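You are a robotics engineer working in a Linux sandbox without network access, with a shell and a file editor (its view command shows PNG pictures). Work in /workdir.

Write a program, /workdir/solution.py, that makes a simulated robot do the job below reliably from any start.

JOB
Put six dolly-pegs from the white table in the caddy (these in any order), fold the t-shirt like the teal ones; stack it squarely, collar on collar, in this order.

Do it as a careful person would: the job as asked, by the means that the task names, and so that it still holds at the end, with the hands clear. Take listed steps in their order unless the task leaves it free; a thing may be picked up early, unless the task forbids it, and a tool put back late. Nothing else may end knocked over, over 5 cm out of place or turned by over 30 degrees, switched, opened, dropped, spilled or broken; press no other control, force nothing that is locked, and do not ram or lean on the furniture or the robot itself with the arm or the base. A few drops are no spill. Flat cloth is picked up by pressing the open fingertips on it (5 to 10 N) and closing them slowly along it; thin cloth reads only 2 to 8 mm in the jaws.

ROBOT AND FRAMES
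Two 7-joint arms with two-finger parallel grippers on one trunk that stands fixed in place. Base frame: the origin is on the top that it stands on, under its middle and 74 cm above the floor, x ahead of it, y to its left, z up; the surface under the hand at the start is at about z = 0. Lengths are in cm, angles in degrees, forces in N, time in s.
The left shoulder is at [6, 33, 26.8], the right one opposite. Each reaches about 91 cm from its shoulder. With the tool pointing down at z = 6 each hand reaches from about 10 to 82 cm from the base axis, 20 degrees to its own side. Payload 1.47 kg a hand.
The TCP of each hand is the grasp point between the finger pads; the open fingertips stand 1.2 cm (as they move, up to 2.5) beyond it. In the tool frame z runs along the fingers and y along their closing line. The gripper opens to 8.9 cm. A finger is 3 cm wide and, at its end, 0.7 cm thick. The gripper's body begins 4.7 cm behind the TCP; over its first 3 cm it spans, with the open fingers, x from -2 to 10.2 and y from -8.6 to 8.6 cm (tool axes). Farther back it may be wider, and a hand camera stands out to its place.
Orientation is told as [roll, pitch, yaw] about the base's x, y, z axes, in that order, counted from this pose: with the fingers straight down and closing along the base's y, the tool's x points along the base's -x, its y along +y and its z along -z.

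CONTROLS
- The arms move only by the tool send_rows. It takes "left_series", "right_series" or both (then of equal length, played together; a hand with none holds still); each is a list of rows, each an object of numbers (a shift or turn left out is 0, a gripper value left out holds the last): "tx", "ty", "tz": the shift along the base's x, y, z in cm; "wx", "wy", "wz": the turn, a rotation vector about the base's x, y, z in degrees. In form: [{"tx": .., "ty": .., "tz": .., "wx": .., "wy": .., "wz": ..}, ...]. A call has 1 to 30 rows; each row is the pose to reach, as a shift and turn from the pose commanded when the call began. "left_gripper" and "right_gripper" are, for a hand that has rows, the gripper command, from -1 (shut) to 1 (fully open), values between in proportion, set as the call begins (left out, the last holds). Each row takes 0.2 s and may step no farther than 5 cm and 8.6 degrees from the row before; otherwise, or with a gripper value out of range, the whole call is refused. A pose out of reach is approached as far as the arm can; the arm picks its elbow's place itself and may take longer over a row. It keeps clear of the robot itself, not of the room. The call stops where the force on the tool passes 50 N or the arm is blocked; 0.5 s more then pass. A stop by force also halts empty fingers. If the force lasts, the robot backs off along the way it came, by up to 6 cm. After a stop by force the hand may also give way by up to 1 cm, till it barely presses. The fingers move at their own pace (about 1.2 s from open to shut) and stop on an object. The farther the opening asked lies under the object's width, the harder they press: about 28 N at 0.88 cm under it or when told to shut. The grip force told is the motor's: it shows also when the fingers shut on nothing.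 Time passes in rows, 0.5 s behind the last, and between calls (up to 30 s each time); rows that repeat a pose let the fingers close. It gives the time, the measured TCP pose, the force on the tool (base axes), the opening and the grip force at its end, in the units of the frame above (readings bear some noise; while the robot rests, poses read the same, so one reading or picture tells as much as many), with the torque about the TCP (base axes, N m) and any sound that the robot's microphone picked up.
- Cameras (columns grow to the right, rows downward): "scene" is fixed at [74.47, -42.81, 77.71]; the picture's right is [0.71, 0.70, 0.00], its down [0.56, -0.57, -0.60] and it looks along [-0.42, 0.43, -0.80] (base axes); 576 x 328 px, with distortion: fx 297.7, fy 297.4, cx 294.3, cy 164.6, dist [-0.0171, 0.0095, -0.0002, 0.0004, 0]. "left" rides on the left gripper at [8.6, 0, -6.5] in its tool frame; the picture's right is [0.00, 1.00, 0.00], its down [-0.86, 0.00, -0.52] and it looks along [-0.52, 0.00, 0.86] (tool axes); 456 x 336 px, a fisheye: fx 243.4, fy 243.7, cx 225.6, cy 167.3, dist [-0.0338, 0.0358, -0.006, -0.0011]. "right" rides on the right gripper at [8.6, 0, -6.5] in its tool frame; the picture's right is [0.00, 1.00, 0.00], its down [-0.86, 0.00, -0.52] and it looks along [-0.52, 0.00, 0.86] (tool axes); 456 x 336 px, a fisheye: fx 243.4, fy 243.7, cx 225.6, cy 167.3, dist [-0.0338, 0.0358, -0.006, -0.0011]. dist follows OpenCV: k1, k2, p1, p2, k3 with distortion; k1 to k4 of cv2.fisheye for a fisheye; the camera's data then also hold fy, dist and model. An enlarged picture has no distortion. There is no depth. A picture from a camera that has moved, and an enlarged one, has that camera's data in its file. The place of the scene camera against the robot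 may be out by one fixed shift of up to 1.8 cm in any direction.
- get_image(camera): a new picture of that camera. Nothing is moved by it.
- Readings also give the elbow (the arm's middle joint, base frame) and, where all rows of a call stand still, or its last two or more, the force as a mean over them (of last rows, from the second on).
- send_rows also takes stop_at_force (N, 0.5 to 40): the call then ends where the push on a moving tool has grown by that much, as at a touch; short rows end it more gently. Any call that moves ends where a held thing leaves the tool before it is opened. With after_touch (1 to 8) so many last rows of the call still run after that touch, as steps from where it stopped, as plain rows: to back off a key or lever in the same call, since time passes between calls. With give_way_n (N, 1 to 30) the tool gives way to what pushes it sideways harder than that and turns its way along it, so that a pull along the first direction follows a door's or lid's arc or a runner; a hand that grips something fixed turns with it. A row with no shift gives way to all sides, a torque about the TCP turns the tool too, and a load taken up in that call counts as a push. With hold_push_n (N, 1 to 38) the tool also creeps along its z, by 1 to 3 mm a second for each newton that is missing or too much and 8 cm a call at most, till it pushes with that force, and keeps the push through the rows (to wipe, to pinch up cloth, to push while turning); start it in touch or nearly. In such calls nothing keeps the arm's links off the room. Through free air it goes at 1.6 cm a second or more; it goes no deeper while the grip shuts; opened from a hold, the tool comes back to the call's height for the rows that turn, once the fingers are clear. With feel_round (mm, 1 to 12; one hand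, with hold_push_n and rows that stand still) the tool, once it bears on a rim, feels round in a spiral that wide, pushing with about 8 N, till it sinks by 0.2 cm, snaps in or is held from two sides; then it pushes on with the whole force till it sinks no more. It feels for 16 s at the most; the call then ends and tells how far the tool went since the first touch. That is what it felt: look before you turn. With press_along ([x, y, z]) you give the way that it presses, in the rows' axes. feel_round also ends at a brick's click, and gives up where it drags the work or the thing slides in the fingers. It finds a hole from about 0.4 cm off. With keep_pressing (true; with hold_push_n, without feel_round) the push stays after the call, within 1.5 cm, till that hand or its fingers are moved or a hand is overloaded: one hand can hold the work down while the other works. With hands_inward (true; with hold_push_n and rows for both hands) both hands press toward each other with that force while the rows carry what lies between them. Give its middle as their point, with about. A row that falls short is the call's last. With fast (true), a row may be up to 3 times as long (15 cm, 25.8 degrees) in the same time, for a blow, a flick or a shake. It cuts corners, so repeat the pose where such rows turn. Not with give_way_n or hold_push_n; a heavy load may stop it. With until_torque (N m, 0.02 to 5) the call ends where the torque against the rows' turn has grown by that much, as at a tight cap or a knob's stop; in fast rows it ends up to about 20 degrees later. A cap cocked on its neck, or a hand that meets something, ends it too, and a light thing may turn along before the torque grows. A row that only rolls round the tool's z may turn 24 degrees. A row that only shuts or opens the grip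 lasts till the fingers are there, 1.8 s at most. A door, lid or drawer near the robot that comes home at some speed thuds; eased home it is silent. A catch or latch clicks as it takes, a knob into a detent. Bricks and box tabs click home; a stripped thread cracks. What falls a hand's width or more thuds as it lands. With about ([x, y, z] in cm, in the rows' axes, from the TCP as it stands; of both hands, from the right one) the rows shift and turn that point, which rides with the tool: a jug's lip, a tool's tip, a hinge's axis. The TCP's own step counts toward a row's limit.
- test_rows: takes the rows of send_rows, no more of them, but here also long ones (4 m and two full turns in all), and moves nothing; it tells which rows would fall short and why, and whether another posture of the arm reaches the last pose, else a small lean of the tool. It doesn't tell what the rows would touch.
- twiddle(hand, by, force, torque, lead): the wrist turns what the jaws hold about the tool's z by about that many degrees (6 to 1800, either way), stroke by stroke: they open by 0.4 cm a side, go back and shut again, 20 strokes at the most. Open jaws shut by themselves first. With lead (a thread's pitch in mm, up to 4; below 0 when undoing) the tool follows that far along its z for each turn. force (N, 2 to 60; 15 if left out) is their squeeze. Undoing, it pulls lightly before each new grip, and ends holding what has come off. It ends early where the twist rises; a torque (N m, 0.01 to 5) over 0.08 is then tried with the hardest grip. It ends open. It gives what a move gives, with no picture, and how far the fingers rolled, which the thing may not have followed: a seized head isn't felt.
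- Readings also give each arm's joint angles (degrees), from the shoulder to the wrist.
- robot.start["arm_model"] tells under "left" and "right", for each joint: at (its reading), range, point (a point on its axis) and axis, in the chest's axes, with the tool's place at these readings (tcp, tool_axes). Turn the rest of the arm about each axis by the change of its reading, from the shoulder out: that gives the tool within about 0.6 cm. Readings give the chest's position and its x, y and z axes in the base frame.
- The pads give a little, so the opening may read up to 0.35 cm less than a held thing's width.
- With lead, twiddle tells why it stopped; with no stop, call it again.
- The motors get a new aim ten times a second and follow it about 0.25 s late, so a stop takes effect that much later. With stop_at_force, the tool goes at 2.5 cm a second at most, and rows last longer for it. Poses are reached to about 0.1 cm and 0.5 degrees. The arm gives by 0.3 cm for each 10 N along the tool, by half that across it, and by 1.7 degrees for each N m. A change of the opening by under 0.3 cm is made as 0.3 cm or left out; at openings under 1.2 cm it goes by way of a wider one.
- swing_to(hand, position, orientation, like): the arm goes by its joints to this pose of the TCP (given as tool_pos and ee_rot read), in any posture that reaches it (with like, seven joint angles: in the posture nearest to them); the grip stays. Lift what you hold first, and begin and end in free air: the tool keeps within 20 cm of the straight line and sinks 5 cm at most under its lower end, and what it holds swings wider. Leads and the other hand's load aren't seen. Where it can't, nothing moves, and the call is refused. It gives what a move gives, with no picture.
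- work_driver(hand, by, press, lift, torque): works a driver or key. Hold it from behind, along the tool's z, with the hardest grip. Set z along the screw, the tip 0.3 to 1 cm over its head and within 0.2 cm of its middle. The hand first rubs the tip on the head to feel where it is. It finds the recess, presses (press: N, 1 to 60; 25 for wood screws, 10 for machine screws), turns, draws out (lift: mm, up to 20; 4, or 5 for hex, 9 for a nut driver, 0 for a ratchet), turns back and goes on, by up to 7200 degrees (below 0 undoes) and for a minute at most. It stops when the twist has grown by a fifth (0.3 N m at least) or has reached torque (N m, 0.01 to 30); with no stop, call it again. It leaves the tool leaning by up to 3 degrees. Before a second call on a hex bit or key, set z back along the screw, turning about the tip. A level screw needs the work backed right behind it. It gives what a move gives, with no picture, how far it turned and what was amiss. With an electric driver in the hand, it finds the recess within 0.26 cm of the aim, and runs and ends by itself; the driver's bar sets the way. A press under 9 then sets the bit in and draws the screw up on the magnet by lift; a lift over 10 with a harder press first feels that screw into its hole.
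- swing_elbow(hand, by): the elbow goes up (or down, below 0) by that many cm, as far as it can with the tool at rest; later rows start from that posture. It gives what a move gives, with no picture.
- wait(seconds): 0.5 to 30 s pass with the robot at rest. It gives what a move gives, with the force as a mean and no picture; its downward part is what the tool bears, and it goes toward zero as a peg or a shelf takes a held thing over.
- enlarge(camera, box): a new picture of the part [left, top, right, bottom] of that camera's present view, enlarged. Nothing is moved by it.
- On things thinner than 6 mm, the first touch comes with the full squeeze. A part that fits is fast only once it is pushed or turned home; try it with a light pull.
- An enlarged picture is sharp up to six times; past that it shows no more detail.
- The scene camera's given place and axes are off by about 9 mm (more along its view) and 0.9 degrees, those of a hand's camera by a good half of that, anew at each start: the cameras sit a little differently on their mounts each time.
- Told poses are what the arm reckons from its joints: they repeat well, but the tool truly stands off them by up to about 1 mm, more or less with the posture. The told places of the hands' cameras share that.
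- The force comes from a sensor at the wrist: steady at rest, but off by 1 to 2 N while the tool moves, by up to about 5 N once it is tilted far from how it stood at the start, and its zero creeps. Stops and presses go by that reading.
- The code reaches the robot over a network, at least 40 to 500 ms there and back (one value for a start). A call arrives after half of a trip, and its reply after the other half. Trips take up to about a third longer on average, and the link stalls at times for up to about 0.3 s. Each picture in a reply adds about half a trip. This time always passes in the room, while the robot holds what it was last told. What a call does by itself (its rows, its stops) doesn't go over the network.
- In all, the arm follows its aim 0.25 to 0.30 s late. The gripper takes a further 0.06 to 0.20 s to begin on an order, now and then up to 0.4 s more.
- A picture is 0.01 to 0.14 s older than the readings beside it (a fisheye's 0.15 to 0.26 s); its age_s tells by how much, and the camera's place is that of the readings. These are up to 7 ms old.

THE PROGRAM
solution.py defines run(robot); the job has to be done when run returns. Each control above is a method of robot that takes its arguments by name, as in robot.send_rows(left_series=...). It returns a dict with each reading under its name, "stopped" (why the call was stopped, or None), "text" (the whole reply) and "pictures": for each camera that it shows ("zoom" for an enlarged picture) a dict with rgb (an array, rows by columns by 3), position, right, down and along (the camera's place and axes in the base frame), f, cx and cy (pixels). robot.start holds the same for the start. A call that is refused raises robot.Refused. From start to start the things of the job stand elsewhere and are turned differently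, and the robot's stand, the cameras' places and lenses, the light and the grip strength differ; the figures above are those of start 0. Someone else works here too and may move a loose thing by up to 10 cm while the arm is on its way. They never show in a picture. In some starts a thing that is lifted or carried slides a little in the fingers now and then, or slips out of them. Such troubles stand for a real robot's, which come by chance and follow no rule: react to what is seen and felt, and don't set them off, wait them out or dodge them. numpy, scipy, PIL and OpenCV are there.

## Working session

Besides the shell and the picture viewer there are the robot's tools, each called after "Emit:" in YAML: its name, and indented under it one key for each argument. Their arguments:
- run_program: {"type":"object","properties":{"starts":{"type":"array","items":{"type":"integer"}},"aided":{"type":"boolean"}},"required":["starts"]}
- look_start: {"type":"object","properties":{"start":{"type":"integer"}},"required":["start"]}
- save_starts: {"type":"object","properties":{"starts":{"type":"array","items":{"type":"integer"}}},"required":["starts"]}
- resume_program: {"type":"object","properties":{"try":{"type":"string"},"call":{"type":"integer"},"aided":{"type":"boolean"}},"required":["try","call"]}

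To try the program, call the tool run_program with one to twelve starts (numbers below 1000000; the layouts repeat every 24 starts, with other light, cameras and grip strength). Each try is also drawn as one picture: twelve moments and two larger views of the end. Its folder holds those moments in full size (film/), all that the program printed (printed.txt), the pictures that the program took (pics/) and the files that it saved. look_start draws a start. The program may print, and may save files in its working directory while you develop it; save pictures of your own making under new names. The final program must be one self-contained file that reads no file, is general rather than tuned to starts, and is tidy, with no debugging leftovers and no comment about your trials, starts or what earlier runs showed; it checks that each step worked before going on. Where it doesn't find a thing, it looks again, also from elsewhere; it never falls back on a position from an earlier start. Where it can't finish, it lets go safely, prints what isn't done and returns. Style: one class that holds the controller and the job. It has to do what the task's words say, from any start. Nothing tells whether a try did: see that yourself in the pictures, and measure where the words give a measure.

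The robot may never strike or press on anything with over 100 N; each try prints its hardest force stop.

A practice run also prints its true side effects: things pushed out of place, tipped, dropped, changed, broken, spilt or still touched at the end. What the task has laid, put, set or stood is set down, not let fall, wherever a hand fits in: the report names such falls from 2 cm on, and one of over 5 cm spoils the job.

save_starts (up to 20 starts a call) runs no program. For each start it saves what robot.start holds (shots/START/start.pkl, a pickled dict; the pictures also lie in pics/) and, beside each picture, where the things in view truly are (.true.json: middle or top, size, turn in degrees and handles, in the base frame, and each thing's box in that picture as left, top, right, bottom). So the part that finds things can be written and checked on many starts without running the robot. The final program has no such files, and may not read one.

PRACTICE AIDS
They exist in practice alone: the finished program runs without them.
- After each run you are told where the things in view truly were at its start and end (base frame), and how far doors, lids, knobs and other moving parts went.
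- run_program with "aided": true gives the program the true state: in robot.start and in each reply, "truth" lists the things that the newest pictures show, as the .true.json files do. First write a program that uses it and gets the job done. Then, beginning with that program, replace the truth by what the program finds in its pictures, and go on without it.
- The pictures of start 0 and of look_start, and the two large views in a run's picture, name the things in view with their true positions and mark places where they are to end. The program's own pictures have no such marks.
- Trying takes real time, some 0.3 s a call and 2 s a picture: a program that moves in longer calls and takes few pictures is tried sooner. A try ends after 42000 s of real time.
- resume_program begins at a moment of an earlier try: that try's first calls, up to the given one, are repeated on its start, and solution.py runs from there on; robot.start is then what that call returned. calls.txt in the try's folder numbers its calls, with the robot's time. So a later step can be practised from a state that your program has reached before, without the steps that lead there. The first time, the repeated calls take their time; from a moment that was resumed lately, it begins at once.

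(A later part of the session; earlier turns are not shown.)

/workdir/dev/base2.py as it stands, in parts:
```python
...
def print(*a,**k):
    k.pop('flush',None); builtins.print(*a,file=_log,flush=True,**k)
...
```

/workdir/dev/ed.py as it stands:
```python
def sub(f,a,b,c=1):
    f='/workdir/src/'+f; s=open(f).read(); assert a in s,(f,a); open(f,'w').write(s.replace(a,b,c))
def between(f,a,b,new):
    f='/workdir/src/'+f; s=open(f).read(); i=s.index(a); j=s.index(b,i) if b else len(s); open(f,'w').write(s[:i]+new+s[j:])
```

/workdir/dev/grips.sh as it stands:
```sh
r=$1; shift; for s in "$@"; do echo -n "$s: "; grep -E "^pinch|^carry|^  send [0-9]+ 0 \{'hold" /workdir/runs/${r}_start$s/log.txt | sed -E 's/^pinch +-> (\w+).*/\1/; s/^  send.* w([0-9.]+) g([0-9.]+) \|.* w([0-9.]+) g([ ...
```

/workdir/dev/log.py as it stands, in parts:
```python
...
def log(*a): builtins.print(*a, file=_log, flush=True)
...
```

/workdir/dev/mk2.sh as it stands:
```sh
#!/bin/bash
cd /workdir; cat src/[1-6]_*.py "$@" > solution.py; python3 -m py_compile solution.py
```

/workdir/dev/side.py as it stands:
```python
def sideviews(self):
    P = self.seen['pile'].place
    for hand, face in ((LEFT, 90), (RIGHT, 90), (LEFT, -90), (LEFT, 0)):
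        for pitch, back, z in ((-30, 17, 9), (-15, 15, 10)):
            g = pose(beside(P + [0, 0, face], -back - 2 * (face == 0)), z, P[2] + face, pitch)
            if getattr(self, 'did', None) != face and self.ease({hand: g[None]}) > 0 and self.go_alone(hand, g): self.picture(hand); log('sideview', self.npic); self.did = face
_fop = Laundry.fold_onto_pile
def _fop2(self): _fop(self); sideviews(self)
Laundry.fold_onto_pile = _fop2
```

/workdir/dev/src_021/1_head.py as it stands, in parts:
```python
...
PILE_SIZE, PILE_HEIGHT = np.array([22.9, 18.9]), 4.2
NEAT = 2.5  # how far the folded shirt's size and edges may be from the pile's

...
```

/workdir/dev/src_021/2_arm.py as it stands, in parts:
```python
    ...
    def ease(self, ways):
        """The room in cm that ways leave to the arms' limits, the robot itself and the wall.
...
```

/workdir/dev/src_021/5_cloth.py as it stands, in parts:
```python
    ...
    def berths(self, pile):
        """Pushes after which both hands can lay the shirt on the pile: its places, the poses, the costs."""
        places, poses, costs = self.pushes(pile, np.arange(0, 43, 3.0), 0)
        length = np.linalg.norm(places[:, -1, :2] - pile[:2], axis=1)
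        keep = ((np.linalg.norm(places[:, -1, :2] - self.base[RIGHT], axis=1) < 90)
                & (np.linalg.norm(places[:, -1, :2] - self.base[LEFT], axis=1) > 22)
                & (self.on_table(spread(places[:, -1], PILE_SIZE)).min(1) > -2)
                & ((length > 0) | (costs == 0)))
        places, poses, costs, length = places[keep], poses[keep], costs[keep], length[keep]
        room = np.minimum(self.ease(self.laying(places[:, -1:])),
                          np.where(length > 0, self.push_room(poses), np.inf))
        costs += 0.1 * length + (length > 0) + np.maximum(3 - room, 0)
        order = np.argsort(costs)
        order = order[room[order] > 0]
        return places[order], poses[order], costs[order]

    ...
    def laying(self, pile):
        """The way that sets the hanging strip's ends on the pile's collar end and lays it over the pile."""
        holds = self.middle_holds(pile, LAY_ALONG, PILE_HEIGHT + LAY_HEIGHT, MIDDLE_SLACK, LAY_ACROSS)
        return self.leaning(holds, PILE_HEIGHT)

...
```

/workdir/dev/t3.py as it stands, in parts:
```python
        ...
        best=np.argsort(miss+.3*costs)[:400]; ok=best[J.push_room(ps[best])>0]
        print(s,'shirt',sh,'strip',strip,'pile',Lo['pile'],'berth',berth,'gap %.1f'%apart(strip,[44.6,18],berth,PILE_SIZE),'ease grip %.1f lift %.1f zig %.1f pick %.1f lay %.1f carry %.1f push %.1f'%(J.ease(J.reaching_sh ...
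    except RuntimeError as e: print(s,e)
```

```bash
cd /workdir && cat > dev/sizes.py <<'E'
import re,ast,glob,sys,numpy as np
np.set_printoptions(precision=1,suppress=True)
u=lambda a:np.array([np.cos(np.radians(a)),np.sin(np.radians(a))])
for f in sorted(glob.glob(f'/workdir/runs/{sys.argv[1]}_start*/log.txt')):
    ev=[(m[1],ast.literal_eval(m[2])) for l in open(f) if (m:=re.match(r"measure \['(\w+)'.*-> (\{.*\})",l))]
    S=[e[1] for e in ev if e[0]=='strip']; K=[i for i,e in enumerate(ev) if e[0]=='stack']; o=[f.split('/')[-2]]
    if S: o+=['strip',S[0]['size'],S[0]['waist']]
    if K:
        k=ev[K[0]][1]; P=np.array([x for x in ev[:K[0]] if x[0]=='pile'][-1][1]['place']); d=np.array(k['place'])-P
        o+=['stack',k['size'],'off',np.array([d[:2]@u(P[2]),d[:2]@u(P[2]+90),d[2]]),'end',ev[K[-1]][1]['size']]
    print(*o)
E
python3 dev/sizes.py 021; bash dev/grips.sh 021 25 26 29 31 33 34 36 38 41 42 43 45; PYTHONPATH=dev python3 - <<'E'
from ed import *
sub('1_head.py','NEAT = 2.5','PUSH_SCATTER = np.array([1.8, 0, 4])  # how far a pushed pile may stray from its planned place\nNEAT = 2.5')
sub('5_cloth.py','''        costs += 0.1 * length + (length > 0) + np.maximum(3 - room, 0)
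''','''        costs += 0.1 * length + (length > 0) + np.maximum(3 - room, 0)
        for scatter in (PUSH_SCATTER, -PUSH_SCATTER):
            costs += np.clip(-3 * self.ease(self.laying(places[:, -1:] + scatter)), 0, 3)
''')
E
sed -i "s/'back %.1f'/'rob %.1f'%J.ease(J.laying(berth+[1.2,.2,3.3])),'back %.1f'/" dev/t3.py; OPENBLAS_NUM_THREADS=1 python3 dev/t4.py | sed -E 's/shirt.*strip/strip/'
```

```text
021_start25 strip [44.01, 17.66] 17.45
021_start26 strip [44.17, 17.43] 16.59 stack [22.71, 18.94] off [-0.2 -0.1  2.3] end [23.09, 18.92]
021_start29 strip [43.94, 16.88] 16.61 stack [22.74, 19.44] off [-0.   0.1  1.5] end [23.02, 19.48]
021_start31 strip [44.07, 17.56] 17.04 stack [22.86, 19.82] off [ 0.  -0.1  2.6] end [23.38, 20.07]
021_start33 strip [44.28, 17.56] 16.87 stack [23.08, 19.55] off [-0.2 -0.1  2.2] end [23.12, 19.45]
021_start34 strip [44.26, 18.0] 17.33 stack [22.92, 20.76] off [-0.1 -0.7  0.2] end [23.25, 20.75]
021_start36 strip [43.88, 17.42] 16.74 stack [22.75, 20.15] off [-0.2  0.2  1.1] end [23.05, 20.13]
021_start38 strip [43.75, 17.25] 16.85
021_start41 strip [43.95, 17.37] 17.28 stack [22.34, 18.69] off [0.7 0.2 4.4] end [22.33, 19.1]
021_start42 strip [44.02, 17.5] 17.05 stack [23.13, 20.25] off [-0.3 -0.6 -0.9] end [23.24, 20.23]
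021_start43 strip [43.81, 17.42] 17.12 stack [22.33, 20.06] off [0.2 0.6 1.2] end [23.2, 20.28]
021_start45 strip [43.7, 17.25] 16.43 stack [22.23, 19.35] off [ 0.1 -0.1 -1.3] end [22.27, 19.47]
25: P 0.53(7.0) 0.45(4.8) True [0.48, 0.45] 
26: P 0.41(26.8) 0.36(26.6) True [0.41, 0.36] [0.41, 0.31] P 0.67(12.6) 0.72(23.9) True [0.65, 0.72] 
29: P 0.52(4.7) 0.39(20.8) True [0.52, 0.39] P 0.68(13.4) 0.73(18.5) True [0.68, 0.73] [0.68, 0.68] [0.65, 0.68] 
31: P 0.4(26.1) 0.4(7.1) True [0.4, 0.4] P 0.65(19.9) 0.72(17.8) True [0.65, 0.72] [0.61, 0.72] 
33: P 0.4(22.4) 0.44(6.9) True [0.4, 0.44] P 0.64(16.0) 0.72(15.6) True [0.64, 0.72] [0.6, 0.72] 
34: P 0.39(22.8) 0.36(23.6) True [0.39, 0.36] [0.39, 0.33] P 0.69(14.9) 0.63(13.1) True [0.63, 0.63] 
36: P 0.42(28.5) 0.53(4.4) True [0.42, 0.49] P 0.68(20.8) 0.65(15.1) True [0.65, 0.61] 
38: P 0.39(27.9) 0.37(28.1) True [0.39, 0.32] 
41: P 0.55(5.0) 0.44(6.0) True [0.53, 0.4] [0.48, 0.4] P 0.77(17.2) 0.48(23.8) P 0.73(15.9) 0.73(19.9) True [0.73, 0.68] [0.68, 0.68] 
42: P 0.38(28.0) 0.35(28.0) True [0.38, 0.32] P 0.64(18.0) 0.61(22.0) True [0.64, 0.61] [0.61, 0.58] 
43: P 0.52(5.3) 0.35(28.5) True [0.49, 0.35] [0.49, 0.32] P 0.67(10.2) 0.75(15.5) True [0.64, 0.72] [0.61, 0.72] 
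45: P 0.55(4.2) 0.32(28.0) True [0.53, 0.32] P 0.76(17.1) 0.6(16.4) True [0.81, 0.53] [0.76, 0.53] [0.71, 0.53] 
0 strip [41 21 -0] pile [44 63 -5] berth [39 46 -12] gap 4.0 grip 4.9 lift 2.1 zig 2.6 pick 1.7 lay 1.1 carry 1.8 push 10.2 rob 1.0 back 0.0
1 strip [43 16 -3] pile [37 59 25] berth [38 41 3] gap 4.5 grip 4.6 lift 2.2 zig 2.4 pick 1.7 lay 1.1 carry 1.7 push 10.9 rob 1.1 back 0.0
2 strip [41 21 -0] pile [43 63 7] berth [38 46 -15] gap 4.1 grip 4.9 lift 2.1 zig 2.6 pick 1.7 lay 1.1 carry 1.4 push 12.2 rob 1.1 back 0.0
3 strip [38 12 -0] pile [47 64 33] berth [47 35 -3] gap 3.9 grip 4.6 lift 3.2 zig 2.9 pick 1.6 lay 1.1 carry 1.6 push 14.7 rob 1.1 back 0.0
4 strip [44 16 1] pile [53 60 -15] berth [46 43 -22] gap 4.9 grip 4.7 lift 1.9 zig 3.4 pick 1.7 lay 1.1 carry 1.1 push 9.3 rob 1.1 back 0.0
5 strip [35 9 -0] pile [49 63 33] berth [49 34 -3] gap 5.9 grip 4.9 lift 3.1 zig 4.1 pick 1.5 lay 1.1 carry 1.5 push 14.4 rob 1.1 back 0.0
6 strip [39 21 -1] pile [38 62 -12] berth [35 48 -12] gap 6.4 grip 4.9 lift 2.2 zig 2.1 pick 1.7 lay 1.1 carry 1.4 push 6.4 rob 1.1 back 3.5
7 strip [42 20 -1] pile [33 67 18] berth [35 46 -7] gap 6.6 grip 4.2 lift 1.7 zig 2.4 pick 1.7 lay 1.1 carry 1.8 push 11.4 rob 1.1 back 0.0
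8 strip [43 18 2] pile [37 64 18] berth [39 43 -7] gap 5.3 grip 5.3 lift 3.7 zig 3.7 pick 1.7 lay 1.1 carry 2.1 push 12.1 rob 1.1 back 0.0
9 strip [36 10 -3] pile [53 63 29] berth [51 34 -7] gap 4.8 grip 5.4 lift 3.8 zig 2.3 pick 1.5 lay 1.1 carry 1.5 push 11.8 rob 1.1 back 0.0
10 strip [41 22 1] pile [35 65 10] berth [35 47 -12] gap 4.3 grip 5.2 lift 2.1 zig 2.6 pick 1.7 lay 1.1 carry 1.6 push 11.3 rob 1.1 back 0.0
11 strip [44 19 -0] pile [42 64 -9] berth [39 46 -16] gap 6.2 grip 4.7 lift 2.2 zig 2.5 pick 1.7 lay 1.1 carry 1.3 push 8.2 rob 1.1 back 0.0
12 strip [40 13 -0] pile [57 56 2] berth [49 39 -20] gap 4.8 grip 4.7 lift 3.7 zig 3.0 pick 1.6 lay 1.1 carry 1.3 push 8.6 rob 1.1 back 0.0
13 strip [41 13 2] pile [55 63 -7] berth [46 41 -17] gap 5.9 grip 6.0 lift 4.8 zig 3.5 pick 1.6 lay 1.1 carry 1.6 push 6.1 rob 1.1 back 0.0
14 strip [35 16 3] pile [31 63 0] berth [35 46 -7] gap 9.1 grip 6.8 lift 6.8 zig 3.4 pick 1.7 lay 1.1 carry 1.1 push 6.6 rob 1.1 back 0.0
15 strip [44 19 -0] pile [47 58 -20] berth [41 44 -14] gap 4.2 grip 4.7 lift 2.1 zig 2.5 pick 1.7 lay 1.1 carry 1.7 push 7.5 rob 1.1 back 0.0
16 strip [38 13 1] pile [47 62 27] berth [44 38 -2] gap 6.1 grip 7.1 lift 5.0 zig 3.2 pick 1.7 lay 1.1 carry 1.7 push 15.1 rob 1.1 back 0.0
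17 strip [32 -6 19] pile [38 34 -27] berth [36 26 -16] gap 5.4 grip -0.0 lift 1.6 zig 0.3 pick 1.4 lay 1.1 carry 1.0 push 5.1 rob 1.1 back 0.0
18 strip [40 11 -1] pile [52 51 5] berth [51 36 -13] gap 4.2 grip 8.7 lift 5.0 zig 2.8 pick 1.4 lay 1.1 carry 1.4 push 16.6 rob 1.1 back 0.0
19 strip [39 17 10] pile [27 65 26] berth [36 43 -3] gap 5.0 grip 3.1 lift 2.0 zig 5.0 pick 1.7 lay 1.1 carry 1.3 push 9.3 rob 1.1 back 0.0
20 strip [42 16 -0] pile [49 60 2] berth [46 42 -20] gap 4.4 grip 4.7 lift 3.5 zig 3.2 pick 1.7 lay 1.1 carry 1.3 push 13.2 rob 1.1 back 0.0
21 strip [33 -9 10] pile [32 38 -13] berth [34 23 -7] gap 9.7 grip 1.0 lift 2.9 zig 2.5 pick 1.6 lay 1.1 carry 1.2 push 2.0 rob 1.1 back 0.0
22 strip [40 18 2] pile [47 64 -11] berth [40 44 -11] gap 5.8 grip 6.1 lift 3.1 zig 3.3 pick 1.7 lay 1.1 carry 2.2 push 8.9 rob 1.1 back 0.0
23 strip [36 17 4] pile [40 62 -3] berth [37 47 -15] gap 8.1 grip 7.8 lift 5.9 zig 3.1 pick 1.7 lay 1.1 carry 1.3 push 9.6 rob 1.1 back 0.0
```

View /workdir/runs/021_start41/film.png

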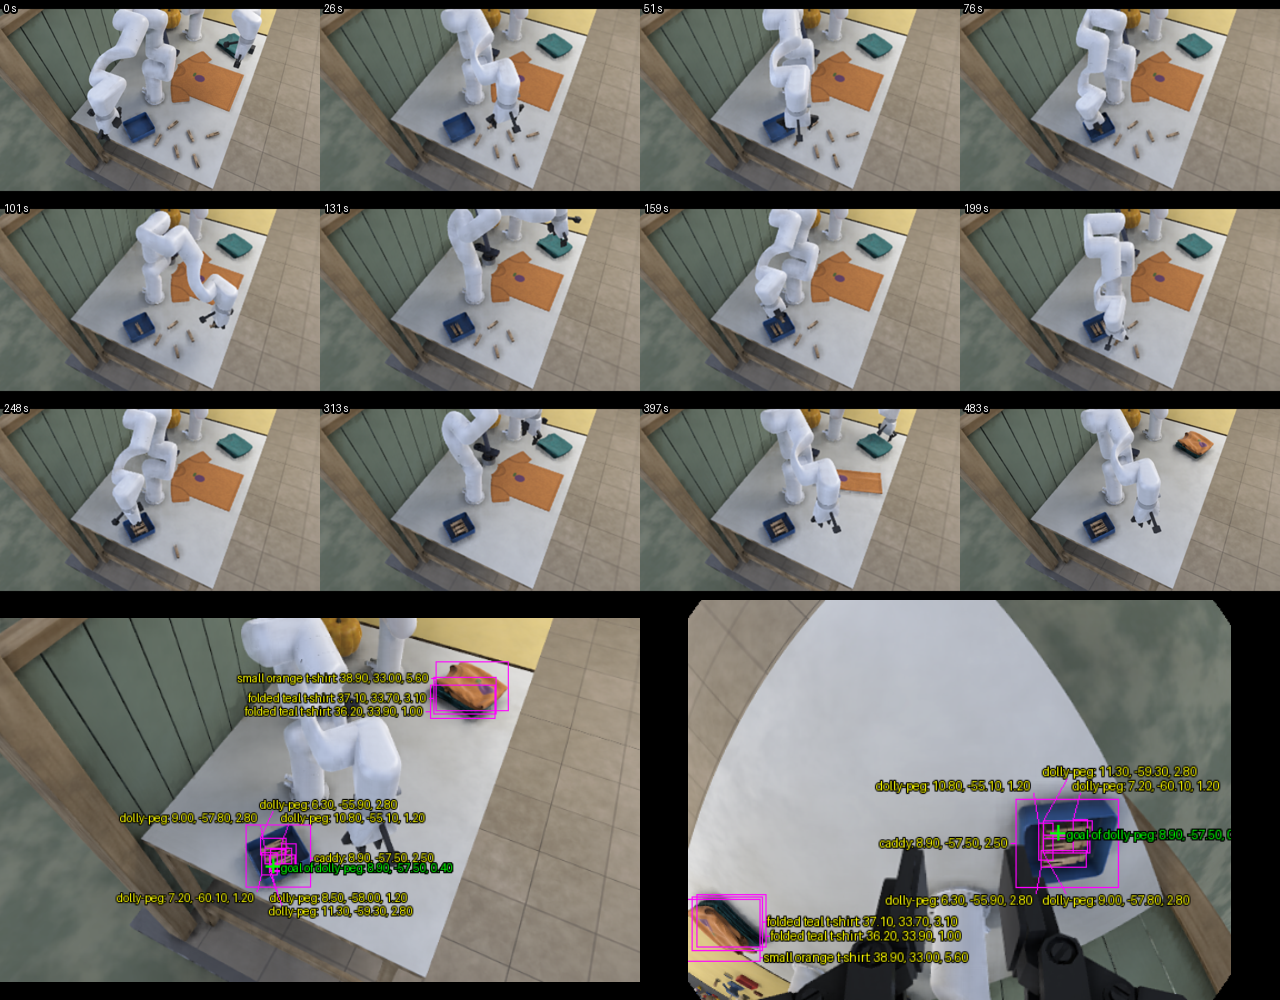

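```bash
cd /workdir && bash dev/mk2.sh dev/log.py dev/side.py && echo built
```

```text
built
```

Emit:
run_program:
  starts: [49,62,65,69,48,51,52,54,56,58,64,71]

```text
start 49: the program ran to its end; ended at 481 s after 242 calls; force stops 0; side effects: none; picture: runs/022_start49/film.png
truly, at the start (base frame, cm): dolly-peg middle [24.4, -37.5, 0.8], turned 129.0 degrees; caddy top [29.8, -21.9, 0.4], turned -87.0 degrees; dolly-peg middle [48.0, -25.6, 0.8], turned -155.0 degrees; dolly-peg middle [67.2, -26.4, 0.8], turned 165.0 degrees; dolly-peg middle [56.4, -40.4, 0.8], turned 94.0 degrees; dolly-peg middle [53.3, -32.8, 0.8], turned -90.0 degrees; dolly-peg middle [63.0, -14.9, 0.8], turned -48.0 degrees; small orange t-shirt middle [46.5, 16.4, 0.2], its own corners (two of the hem, then the upper outer ends) [[68.8, -1.4, 0.2], [70.5, 31.9, 0.2], [36.3, 42.2, 0.3], [33.8, -8.2, 0.3]], the middle of its top edge [26.2, 17.5, 0.2], 100% lying open; caddy middle [29.8, -21.9, 2.5], turned -87.0 degrees
truly, at the end (base frame, cm): dolly-peg middle [30.0, -21.7, 1.2], turned -87.0 degrees; caddy top [29.8, -21.9, 0.4], turned -87.0 degrees; dolly-peg middle [30.1, -19.0, 1.2], turned -88.0 degrees; dolly-peg middle [30.1, -25.0, 1.2], turned 93.0 degrees; dolly-peg middle [29.5, -22.0, 2.8], turned -175.0 degrees; dolly-peg middle [26.9, -22.1, 2.8], turned 1.0 degrees; dolly-peg middle [32.9, -22.0, 2.8], turned -177.0 degrees; small orange t-shirt middle [37.5, 58.1, 5.5], its own corners (two of the hem, then the upper outer ends) [[30.6, 50.7, 5.1], [27.9, 59.1, 4.6], [32.7, 55.5, 4.6], [30.2, 61.1, 6.1]], the middle of its top edge [26.9, 53.5, 4.3], 28% lying open; folded teal t-shirt middle [36.4, 57.5, 3.1], turned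 115.0 degrees; folded teal t-shirt middle [35.6, 57.4, 1.0], turned 115.0 degrees

start 62: the program ran to its end; ended at 483 s after 268 calls; force stops 0; side effects: none; picture: runs/022_start62/film.png
truly, at the start (base frame, cm): dolly-peg middle [30.7, -17.8, 0.8], turned 121.0 degrees; caddy top [14.5, -15.3, 0.4], turned -172.0 degrees; dolly-peg middle [18.7, -29.9, 0.8], turned 99.0 degrees; dolly-peg middle [56.1, -34.5, 0.8], turned 176.0 degrees; dolly-peg middle [52.2, -20.4, 0.8], turned 152.0 degrees; dolly-peg middle [38.7, -37.1, 0.8], turned -164.0 degrees; dolly-peg middle [52.4, -37.4, 0.8], turned 4.0 degrees; small orange t-shirt middle [34.5, 16.0, 0.2], its own corners (two of the hem, then the upper outer ends) [[58.6, 0.7, 0.2], [56.6, 33.9, 0.2], [21.6, 40.5, 0.3], [24.5, -9.9, 0.3]], the middle of its top edge [14.2, 14.8, 0.2], 100% lying open
truly, at the end (base frame, cm): dolly-peg middle [14.4, -15.1, 1.2], turned 97.0 degrees; caddy top [14.5, -15.1, 0.4], turned -172.0 degrees; dolly-peg middle [14.4, -12.2, 1.2], turned -82.0 degrees; dolly-peg middle [14.8, -18.1, 1.2], turned 97.0 degrees; dolly-peg middle [14.5, -14.9, 2.8], turned -172.0 degrees; dolly-peg middle [11.2, -15.6, 2.8], turned 8.0 degrees; dolly-peg middle [17.2, -15.1, 2.8], turned -172.0 degrees; small orange t-shirt middle [32.8, 62.3, 5.5], its own corners (two of the hem, then the upper outer ends) [[24.1, 57.3, 5.0], [24.4, 66.9, 4.7], [27.1, 59.6, 4.7], [26.8, 67.1, 6.4]], the middle of its top edge [21.4, 61.7, 4.3], 28% lying open; folded teal t-shirt middle [32.0, 62.2, 3.1], turned 92.0 degrees; folded teal t-shirt middle [30.5, 61.3, 1.0], turned 94.0 degrees

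start 65: the program ran to its end; ended at 482 s after 291 calls; force stops 0; side effects: none; picture: runs/022_start65/film.png
truly, at the start (base frame, cm): dolly-peg middle [48.1, -42.3, 0.8], turned 134.0 degrees; caddy top [8.9, -57.4, 0.4], turned 55.0 degrees; dolly-peg middle [33.9, -60.4, 0.8], turned -143.0 degrees; dolly-peg middle [37.1, -48.6, 0.8], turned -134.0 degrees; dolly-peg middle [21.7, -58.9, 0.8], turned 180.0 degrees; dolly-peg middle [45.2, -60.6, 0.8], turned 41.0 degrees; dolly-peg middle [25.1, -46.5, 0.8], turned 157.0 degrees; small orange t-shirt middle [29.0, -6.2, 0.2], its own corners (two of the hem, then the upper outer ends) [[52.0, -23.1, 0.2], [52.3, 10.2, 0.2], [17.8, 19.2, 0.3], [17.2, -31.3, 0.3]], the middle of its top edge [8.7, -6.0, 0.2], 100% lying open; caddy middle [8.9, -57.4, 2.5], turned 55.0 degrees; folded teal t-shirt middle [37.9, 34.4, 3.1], turned 63.0 degrees; folded teal t-shirt middle [37.1, 34.0, 1.0], turned 60.0 degrees
truly, at the end (base frame, cm): dolly-peg middle [9.0, -57.6, 1.2], turned -126.0 degrees; caddy top [8.9, -57.5, 0.4], turned 55.0 degrees; dolly-peg middle [6.8, -60.2, 1.2], turned -125.0 degrees; dolly-peg middle [10.8, -55.0, 1.2], turned -127.0 degrees; dolly-peg middle [8.6, -57.7, 2.8], turned 145.0 degrees; dolly-peg middle [11.2, -59.7, 2.8], turned 144.0 degrees; dolly-peg middle [4.9, -54.8, 1.2], turned -129.0 degrees; small orange t-shirt middle [38.9, 32.5, 5.4], its own corners (two of the hem, then the upper outer ends) [[28.8, 31.9, 4.9], [33.4, 38.2, 5.6], [31.5, 30.1, 6.3], [34.6, 38.4, 5.1]], the middle of its top edge [28.5, 37.2, 4.3], 28% lying open; folded teal t-shirt middle [38.0, 33.1, 3.1], turned 65.0 degrees; folded teal t-shirt middle [37.3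, 33.1, 1.0], turned 64.0 degrees; caddy middle [8.9, -57.5, 2.5], turned 55.0 degrees

start 69: the program ran to its end; ended at 458 s after 250 calls; force stops 0; side effects: none; picture: runs/022_start69/film.png
truly, at the start (base frame, cm): dolly-peg middle [41.3, -52.0, 0.8], turned 40.0 degrees; caddy top [33.3, -38.5, 0.4], turned 101.0 degrees; dolly-peg middle [-0.1, -51.0, 0.8], turned -63.0 degrees; dolly-peg middle [19.8, -61.7, 0.8], turned 40.0 degrees; dolly-peg middle [5.4, -64.2, 0.8], turned -4.0 degrees; dolly-peg middle [50.3, -55.3, 0.8], turned -89.0 degrees; dolly-peg middle [22.6, -54.1, 0.8], turned -73.0 degrees; small orange t-shirt middle [30.4, -6.0, 0.2], its own corners (two of the hem, then the upper outer ends) [[53.5, -22.7, 0.2], [53.5, 10.6, 0.2], [18.9, 19.2, 0.3], [18.9, -31.2, 0.3]], the middle of its top edge [10.1, -6.0, 0.2], 100% lying open; caddy middle [33.3, -38.5, 2.5], turned 101.0 degrees
truly, at the end (base frame, cm): dolly-peg middle [33.6, -38.4, 1.2], turned 101.0 degrees; caddy top [33.3, -38.5, 0.4], turned 101.0 degrees; dolly-peg middle [32.9, -35.6, 1.2], turned 98.0 degrees; dolly-peg middle [34.0, -41.6, 1.2], turned -78.0 degrees; dolly-peg middle [33.4, -38.7, 2.8], turned 11.0 degrees; dolly-peg middle [30.2, -39.1, 2.8], turned 11.0 degrees; dolly-peg middle [36.3, -37.9, 2.8], turned 12.0 degrees; small orange t-shirt middle [33.2, 36.4, 5.5], its own corners (two of the hem, then the upper outer ends) [[24.1, 32.8, 5.9], [24.9, 41.2, 5.1], [26.2, 33.6, 7.1], [28.6, 39.1, 4.8]], the middle of its top edge [22.2, 39.0, 4.3], 28% lying open; folded teal t-shirt middle [31.6, 36.5, 3.1], turned 75.0 degrees; caddy middle [33.3, -38.5, 2.5], turned 101.0 degrees; folded teal t-shirt middle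 [30.9, 36.7, 1.0], turned 72.0 degrees

start 48: the program ran to its end; ended at 506 s after 254 calls; force stops 0; side effects: none; picture: runs/022_start48/film.png
truly, at the start (base frame, cm): dolly-peg middle [61.3, -26.0, 0.8], turned -85.0 degrees; caddy top [47.9, -12.6, 0.4], turned -35.0 degrees; dolly-peg middle [26.6, -22.9, 0.8], turned -155.0 degrees; dolly-peg middle [18.4, -21.4, 0.8], turned 49.0 degrees; dolly-peg middle [44.2, -29.1, 0.8], turned -132.0 degrees; dolly-peg middle [61.1, -18.4, 0.8], turned -173.0 degrees; dolly-peg middle [8.2, 7.7, 0.8], turned 14.0 degrees; small orange t-shirt middle [40.4, 24.0, 0.2], its own corners (two of the hem, then the upper outer ends) [[63.5, 7.3, 0.2], [63.6, 40.6, 0.2], [28.9, 49.2, 0.3], [28.9, -1.2, 0.3]], the middle of its top edge [20.1, 24.0, 0.2], 100% lying open; caddy middle [47.9, -12.6, 2.5], turned -35.0 degrees
truly, at the end (base frame, cm): dolly-peg middle [48.1, -12.7, 1.2], turned -34.0 degrees; caddy top [47.9, -12.6, 0.4], turned -35.0 degrees; dolly-peg middle [45.3, -11.0, 1.2], turned 144.0 degrees; dolly-peg middle [50.3, -14.5, 1.2], turned -35.0 degrees; dolly-peg middle [48.2, -12.5, 2.8], turned -125.0 degrees; dolly-peg middle [46.2, -15.2, 2.8], turned 55.0 degrees; dolly-peg middle [49.6, -10.2, 2.8], turned -125.0 degrees; small orange t-shirt middle [44.3, 62.0, 5.5], its own corners (two of the hem, then the upper outer ends) [[35.1, 58.3, 4.9], [36.6, 68.0, 5.0], [38.7, 61.1, 4.8], [39.9, 68.7, 6.9]], the middle of its top edge [33.0, 64.1, 4.3], 28% lying open; folded teal t-shirt middle [43.4, 62.2, 3.1], turned 79.0 degrees; folded teal t-shirt middle [42.7, 63.1, 1.0], turned 79.0 degrees

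start 51: the program ran to its end; ended at 405 s after 230 calls; force stops 0; side effects: none; picture: runs/022_start51/film.png
truly, at the start (base frame, cm): dolly-peg middle [8.3, -23.1, 0.8], turned -136.0 degrees; caddy top [24.9, -8.3, 0.4], turned 170.0 degrees; dolly-peg middle [53.5, -20.6, 0.8], turned -109.0 degrees; dolly-peg middle [45.9, -2.8, 0.8], turned 120.0 degrees; dolly-peg middle [43.3, -24.4, 0.8], turned -82.0 degrees; dolly-peg middle [33.2, -32.9, 0.8], turned 170.0 degrees; dolly-peg middle [55.8, -30.5, 0.8], turned -104.0 degrees; small orange t-shirt middle [45.4, 24.0, 0.2], its own corners (two of the hem, then the upper outer ends) [[68.5, 7.3, 0.2], [68.5, 40.6, 0.2], [33.9, 49.2, 0.3], [33.9, -1.2, 0.3]], the middle of its top edge [25.1, 24.0, 0.2], 100% lying open; caddy middle [24.9, -8.3, 2.5], turned 170.0 degrees
truly, at the end (base frame, cm): dolly-peg middle [25.2, -8.1, 1.2], turned -10.0 degrees; caddy top [24.9, -8.3, 0.4], turned 170.0 degrees; dolly-peg middle [21.8, -7.8, 1.2], turned -10.0 degrees; dolly-peg middle [27.9, -8.8, 1.2], turned -11.0 degrees; dolly-peg middle [24.8, -8.7, 2.8], turned -100.0 degrees; dolly-peg middle [24.4, -11.4, 2.8], turned -100.0 degrees; dolly-peg middle [25.7, -5.4, 2.8], turned -101.0 degrees; small orange t-shirt middle [48.3, 63.5, 5.5], its own corners (two of the hem, then the upper outer ends) [[41.5, 55.9, 5.1], [38.7, 63.6, 4.9], [43.9, 60.7, 4.6], [40.5, 64.7, 5.7]], the middle of its top edge [38.5, 58.1, 4.3], 28% lying open; folded teal t-shirt middle [47.4, 62.9, 3.1], turned 115.0 degrees; folded teal t-shirt middle [47.2, 61.8, 1.0], turned 116.0 degrees

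start 52: the program ran to its end; ended at 488 s after 255 calls; force stops 0; side effects: none; picture: runs/022_start52/film.png
truly, at the start (base frame, cm): dolly-peg middle [52.6, -33.0, 0.8], turned 123.0 degrees; caddy top [12.6, -12.8, 0.4], turned 169.0 degrees; dolly-peg middle [38.9, -29.2, 0.8], turned -18.0 degrees; dolly-peg middle [25.6, -20.9, 0.8], turned -9.0 degrees; dolly-peg middle [61.1, -11.1, 0.8], turned 41.0 degrees; dolly-peg middle [61.6, -35.4, 0.8], turned 165.0 degrees; dolly-peg middle [68.7, -22.1, 0.8], turned 17.0 degrees; small orange t-shirt middle [47.2, 19.4, 0.2], its own corners (two of the hem, then the upper outer ends) [[70.6, 3.1, 0.2], [70.0, 36.4, 0.2], [35.3, 44.4, 0.3], [36.2, -6.0, 0.3]], the middle of its top edge [26.9, 19.0, 0.2], 100% lying open; caddy middle [12.6, -12.8, 2.5], turned 169.0 degrees
truly, at the end (base frame, cm): dolly-peg middle [12.9, -12.5, 1.2], turned -11.0 degrees; caddy top [12.6, -12.8, 0.4], turned 169.0 degrees; dolly-peg middle [9.4, -12.2, 1.2], turned 170.0 degrees; dolly-peg middle [15.5, -13.3, 1.2], turned -11.0 degrees; dolly-peg middle [12.4, -13.1, 2.8], turned 109.0 degrees; dolly-peg middle [11.4, -9.9, 2.8], turned 109.0 degrees; dolly-peg middle [13.7, -15.9, 2.8], turned 110.0 degrees; small orange t-shirt middle [54.0, 58.7, 5.6], its own corners (two of the hem, then the upper outer ends) [[44.1, 57.5, 5.0], [47.0, 65.0, 5.0], [47.9, 57.7, 5.1], [50.4, 65.6, 7.1]], the middle of its top edge [43.1, 62.5, 4.3], 28% lying open; folded teal t-shirt middle [52.9, 59.2, 3.1], turned 71.0 degrees; folded teal t-shirt middle [51.8, 59.2, 1.0], turned 74.0 degrees

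start 54: the program ran to its end; ended at 565 s after 330 calls; force stops 0; side effects: none; picture: runs/022_start54/film.png
truly, at the start (base frame, cm): dolly-peg middle [46.3, -32.3, 0.8], turned -93.0 degrees; caddy top [25.1, -29.2, 0.4], turned 94.0 degrees; dolly-peg middle [54.6, -13.1, 0.8], turned -83.0 degrees; dolly-peg middle [22.9, -14.5, 0.8], turned -42.0 degrees; dolly-peg middle [48.3, -23.2, 0.8], turned -134.0 degrees; dolly-peg middle [16.6, -6.0, 0.8], turned 41.0 degrees; dolly-peg middle [10.1, -18.5, 0.8], turned -45.0 degrees; small orange t-shirt middle [38.4, 24.0, 0.2], its own corners (two of the hem, then the upper outer ends) [[61.1, 6.8, 0.2], [62.0, 40.0, 0.2], [27.6, 49.5, 0.3], [26.3, -0.9, 0.3]], the middle of its top edge [18.1, 24.5, 0.2], 100% lying open; caddy middle [25.1, -29.2, 2.5], turned 94.0 degrees
truly, at the end (base frame, cm): dolly-peg middle [25.1, -29.2, 1.2], turned 94.0 degrees; caddy top [25.1, -29.3, 0.4], turned 94.0 degrees; dolly-peg middle [24.9, -26.3, 1.2], turned 94.0 degrees; dolly-peg middle [25.4, -32.3, 1.2], turned 95.0 degrees; dolly-peg middle [24.8, -29.1, 2.8], turned -26.0 degrees; dolly-peg middle [22.3, -27.8, 2.8], turned -25.0 degrees; dolly-peg middle [27.8, -30.6, 2.8], turned -26.0 degrees; small orange t-shirt middle [38.2, 60.5, 5.6], its own corners (two of the hem, then the upper outer ends) [[26.9, 55.7, 4.6], [31.3, 65.9, 5.6], [32.4, 61.0, 4.8], [33.8, 67.0, 7.4]], the middle of its top edge [26.9, 62.5, 4.3], 29% lying open; folded teal t-shirt middle [37.4, 61.3, 3.1], turned 76.0 degrees; folded teal t-shirt middle [36.6, 62.0, 1.0], turned 76.0 degrees; caddy middle [25.1, -29.3, 2.5], turned 94.0 degrees

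start 56: the program ran to its end; ended at 603 s after 293 calls; force stops 0; side effects: none; picture: runs/022_start56/film.png
truly, at the start (base frame, cm): dolly-peg middle [20.5, -27.6, 0.8], turned -44.0 degrees; caddy top [1.9, -16.1, 0.4], turned -110.0 degrees; dolly-peg middle [51.7, -4.3, 0.8], turned -145.0 degrees; dolly-peg middle [61.6, -24.9, 0.8], turned -94.0 degrees; dolly-peg middle [41.3, -19.5, 0.8], turned 151.0 degrees; dolly-peg middle [26.9, -19.2, 0.8], turned -93.0 degrees; dolly-peg middle [50.1, -31.5, 0.8], turned 56.0 degrees; small orange t-shirt middle [42.2, 23.9, 0.2], its own corners (two of the hem, then the upper outer ends) [[66.0, 8.2, 0.2], [64.6, 41.5, 0.2], [29.6, 48.6, 0.3], [31.8, -1.8, 0.3]], the middle of its top edge [21.9, 23.0, 0.2], 100% lying open
truly, at the end (base frame, cm): caddy top [1.9, -16.1, 0.4], turned -110.0 degrees; dolly-peg middle [3.2, -13.2, 1.2], turned -110.0 degrees; dolly-peg middle [1.8, -16.1, 2.8], turned -21.0 degrees; dolly-peg middle [4.6, -17.1, 2.8], turned 159.0 degrees; dolly-peg middle [-0.9, -14.9, 2.8], turned -21.0 degrees; small orange t-shirt middle [38.4, 63.3, 5.5], its own corners (two of the hem, then the upper outer ends) [[30.5, 57.4, 5.5], [29.1, 66.8, 4.8], [33.0, 61.1, 4.9], [32.4, 67.3, 6.2]], the middle of its top edge [27.3, 60.5, 4.3], 28% lying open; folded teal t-shirt middle [37.4, 62.7, 3.1], turned 101.0 degrees; folded teal t-shirt middle [36.5, 60.6, 1.0], turned 103.0 degrees

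start 58: the program ran to its end; ended at 484 s after 251 calls; force stops 0; side effects: none; picture: runs/022_start58/film.png
truly, at the start (base frame, cm): dolly-peg middle [40.8, -10.0, 0.8], turned -34.0 degrees; caddy top [17.8, -8.4, 0.4], turned -75.0 degrees; dolly-peg middle [59.5, -23.7, 0.8], turned 148.0 degrees; dolly-peg middle [53.3, -4.9, 0.8], turned -108.0 degrees; dolly-peg middle [32.3, -21.9, 0.8], turned -50.0 degrees; dolly-peg middle [52.8, -14.9, 0.8], turned 158.0 degrees; dolly-peg middle [44.9, -26.9, 0.8], turned -92.0 degrees; small orange t-shirt middle [40.4, 25.0, 0.2], its own corners (two of the hem, then the upper outer ends) [[63.7, 8.6, 0.2], [63.3, 41.9, 0.2], [28.6, 50.1, 0.3], [29.3, -0.4, 0.3]], the middle of its top edge [20.1, 24.7, 0.2], 100% lying open; caddy middle [17.8, -8.4, 2.5], turned -75.0 degrees
truly, at the end (base frame, cm): dolly-peg middle [17.7, -8.7, 1.2], turned -76.0 degrees; caddy top [17.8, -8.4, 0.4], turned -75.0 degrees; dolly-peg middle [16.9, -5.5, 1.2], turned 105.0 degrees; dolly-peg middle [18.4, -11.4, 1.2], turned 104.0 degrees; dolly-peg middle [18.1, -8.4, 2.8], turned 14.0 degrees; dolly-peg middle [14.8, -9.3, 2.8], turned 14.0 degrees; dolly-peg middle [20.8, -7.7, 2.8], turned -165.0 degrees; small orange t-shirt middle [37.2, 63.6, 5.4], its own corners (two of the hem, then the upper outer ends) [[28.6, 58.8, 5.2], [28.8, 67.6, 5.3], [33.1, 61.8, 4.6], [31.1, 68.6, 6.3]], the middle of its top edge [25.5, 62.8, 4.3], 28% lying open; folded teal t-shirt middle [36.2, 63.6, 3.1], turned 94.0 degrees; folded teal t-shirt middle [35.0, 61.9, 1.0], turned 95.0 degrees

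start 64: the program ran to its end; ended at 526 s after 276 calls; force stops 0; side effects: none; picture: runs/022_start64/film.png
truly, at the start (base frame, cm): dolly-peg middle [56.9, -24.2, 0.8], turned 98.0 degrees; caddy top [23.0, -33.0, 0.4], turned 109.0 degrees; dolly-peg middle [20.4, -16.8, 0.8], turned -105.0 degrees; dolly-peg middle [53.0, -35.4, 0.8], turned -29.0 degrees; dolly-peg middle [41.6, -23.9, 0.8], turned -161.0 degrees; dolly-peg middle [68.4, -10.6, 0.8], turned -127.0 degrees; dolly-peg middle [68.7, -27.3, 0.8], turned 36.0 degrees; small orange t-shirt middle [39.7, 18.6, 0.2], its own corners (two of the hem, then the upper outer ends) [[63.2, 2.5, 0.2], [62.5, 35.7, 0.2], [27.7, 43.5, 0.3], [28.8, -6.9, 0.3]], the middle of its top edge [19.4, 18.1, 0.2], 100% lying open; caddy middle [23.0, -33.0, 2.5], turned 109.0 degrees
truly, at the end (base frame, cm): dolly-peg middle [23.3, -33.4, 1.2], turned -70.0 degrees; caddy top [23.0, -33.1, 0.4], turned 109.0 degrees; dolly-peg middle [22.0, -30.2, 1.2], turned -70.0 degrees; dolly-peg middle [24.0, -36.0, 1.2], turned 109.0 degrees; dolly-peg middle [23.1, -33.1, 2.8], turned -131.0 degrees; dolly-peg middle [25.0, -30.8, 2.8], turned 50.0 degrees; dolly-peg middle [21.0, -35.4, 2.8], turned -130.0 degrees; small orange t-shirt middle [47.8, 60.0, 5.2], its own corners (two of the hem, then the upper outer ends) [[45.8, 47.5, 1.0], [39.2, 57.1, 5.1], [44.7, 56.9, 4.6], [39.4, 61.4, 6.5]], the middle of its top edge [37.4, 54.9, 4.3], 30% lying open; folded teal t-shirt middle [46.3, 60.2, 3.1], turned 116.0 degrees; folded teal t-shirt middle [45.7, 59.6, 1.0], turned 116.0 degrees; caddy middle [23.0, -33.1, 2.5], turned 109.0 degrees

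start 71: the program ran to its end; ended at 466 s after 247 calls; force stops 0; side effects: none; picture: runs/022_start71/film.png
truly, at the start (base frame, cm): dolly-peg middle [49.5, -31.9, 0.8], turned 75.0 degrees; caddy top [8.6, -16.4, 0.4], turned -98.0 degrees; dolly-peg middle [30.9, -15.4, 0.8], turned 19.0 degrees; dolly-peg middle [26.3, -24.6, 0.8], turned -36.0 degrees; dolly-peg middle [34.7, -27.7, 0.8], turned 78.0 degrees; dolly-peg middle [54.0, -8.5, 0.8], turned 91.0 degrees; dolly-peg middle [45.2, -22.5, 0.8], turned -173.0 degrees; small orange t-shirt middle [35.0, 17.3, 0.2], its own corners (two of the hem, then the upper outer ends) [[59.2, 2.1, 0.2], [57.0, 35.4, 0.2], [21.9, 41.7, 0.3], [25.2, -8.7, 0.3]], the middle of its top edge [14.7, 16.0, 0.2], 100% lying open
truly, at the end (base frame, cm): dolly-peg middle [8.3, -15.9, 1.2], turned -6.0 degrees; caddy top [8.5, -16.3, 0.4], turned -98.0 degrees; dolly-peg middle [8.4, -16.4, 2.8], turned 52.0 degrees; dolly-peg middle [6.6, -18.8, 2.8], turned 52.0 degrees; dolly-peg middle [10.2, -14.0, 2.8], turned 52.0 degrees; small orange t-shirt middle [40.8, 61.6, 5.4], its own corners (two of the hem, then the upper outer ends) [[32.6, 58.2, 4.5], [31.9, 64.5, 4.9], [35.9, 59.1, 4.7], [34.0, 65.7, 5.8]], the middle of its top edge [29.1, 62.0, 4.3], 28% lying open; folded teal t-shirt middle [40.0, 61.3, 3.1], turned 90.0 degrees; folded teal t-shirt middle [38.6, 60.4, 1.0], turned 91.0 degrees
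```

```bash
cd /workdir && ls runs | tail -15 && python3 dev/sizes.py 022; bash dev/grips.sh 022 49 62 65 69 48 51 52 54 56 58 64 71; wc -l src/*
```

```text
021_start42
021_start43
021_start45
022_start48
022_start49
022_start51
022_start52
022_start54
022_start56
022_start58
022_start62
022_start64
022_start65
022_start69
022_start71
022_start48 strip [43.89, 17.89] 16.88 stack [22.86, 19.96] off [-0.   0.   1.1] end [23.19, 19.9]
022_start49 strip [44.18, 17.56] 16.69 stack [22.65, 19.38] off [ 0.   0.1 -0.4] end [22.9, 19.39]
022_start51 strip [44.26, 17.31] 17.27 stack [22.63, 20.36] off [ 0.3 -0.1  3.2] end [22.96, 20.39]
022_start52 strip [43.91, 17.51] 17.31 stack [22.83, 19.1] off [-0.1  0.1  1.4] end [23.05, 19.15]
022_start54 strip [43.94, 17.35] 17.3 stack [22.68, 21.22] off [-0.3 -0.7  2.5] end [22.89, 20.6]
022_start56 strip [43.56, 17.79] 17.3 stack [22.45, 19.85] off [0.1 0.3 2.8] end [22.9, 19.93]
022_start58 strip [44.04, 17.41] 16.89 stack [22.56, 19.09] off [-0.2 -0.3  1.4] end [23.01, 19.35]
022_start62 strip [44.04, 17.08] 16.62 stack [22.75, 19.71] off [-0.4 -0.   0.3] end [23.26, 19.78]
022_start64 strip [43.97, 17.39] 16.91 stack [22.55, 19.73] off [-0.1 -1.4 -1. ] end [22.92, 19.83]
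022_start65 strip [43.82, 17.43] 16.32 stack [22.52, 19.44] off [-0.1 -0.2 -0.2] end [22.73, 19.61]
022_start69 strip [43.86, 18.87] 17.49 stack [22.19, 19.97] off [0.5 0.4 3.7] end [22.13, 20.43]
022_start71 strip [44.11, 17.01] 16.73 stack [22.73, 19.85] off [-0.4 -0.2 -1.3] end [23.17, 19.78]
49: P 0.48(7.9) 0.4(10.6) True [0.48, 0.4] [0.48, 0.36] P 0.6(21.6) 0.75(13.2) True [0.56, 0.75] [0.56, 0.72] 
62: P 0.4(27.8) 0.35(27.5) True [0.4, 0.35] P 0.64(21.4) 0.68(24.7) True [0.59, 0.68] 
65: P 0.53(5.3) 0.45(7.0) True [0.48, 0.39] P 0.67(21.9) 0.56(17.1) True [0.67, 0.53] [0.64, 0.53] 
69: P 0.52(4.7) 0.41(8.4) True [0.52, 0.35] [0.49, 0.41] P 0.75(20.6) 0.49(27.9) P 0.75(20.5) 0.64(16.7) True [0.75, 0.61] [0.72, 0.61] 
48: P 0.39(28.2) 0.47(4.3) True [0.39, 0.43] P 0.66(18.9) 0.55(18.9) True [0.62, 0.55] 
51: P 0.4(27.5) 0.44(5.9) True [0.4, 0.44] P 0.68(16.6) 0.72(22.8) True [0.64, 0.68] 
52: P 0.52(5.1) 0.48(4.7) True [0.52, 0.43] P 0.64(15.7) 0.69(24.5) True [0.6, 0.69] [0.6, 0.64] 
54: P 0.4(27.6) 0.36(28.1) True [0.4, 0.36] [0.4, 0.32] P 0.68(10.8) 0.65(21.9) True [0.61, 0.61] [0.47, 0.61] 
56: P 0.4(27.6) 0.4(9.4) True [0.4, 0.4] P 0.63(22.8) 0.69(21.7) True [0.59, 0.69] 
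58: P 0.4(28.2) 0.4(9.8) True [0.4, 0.4] [0.4, 0.36] P 0.59(20.1) 0.76(17.1) True [0.59, 0.76] [0.56, 0.76] 
64: P 0.4(28.0) 0.36(27.7) True [0.4, 0.36] P 0.72(18.8) 0.72(18.4) True [0.65, 0.65] [0.59, 0.65] 
71: P 0.53(6.2) 0.41(10.3) True [0.48, 0.41] P 0.77(23.4) 0.65(16.6) True [0.67, 0.6] [0.65, 0.6] 
  167 src/1_head.py
  156 src/2_arm.py
  251 src/3_eye.py
  149 src/4_pegs.py
  302 src/5_cloth.py
   43 src/6_main.py
 1068 total
```

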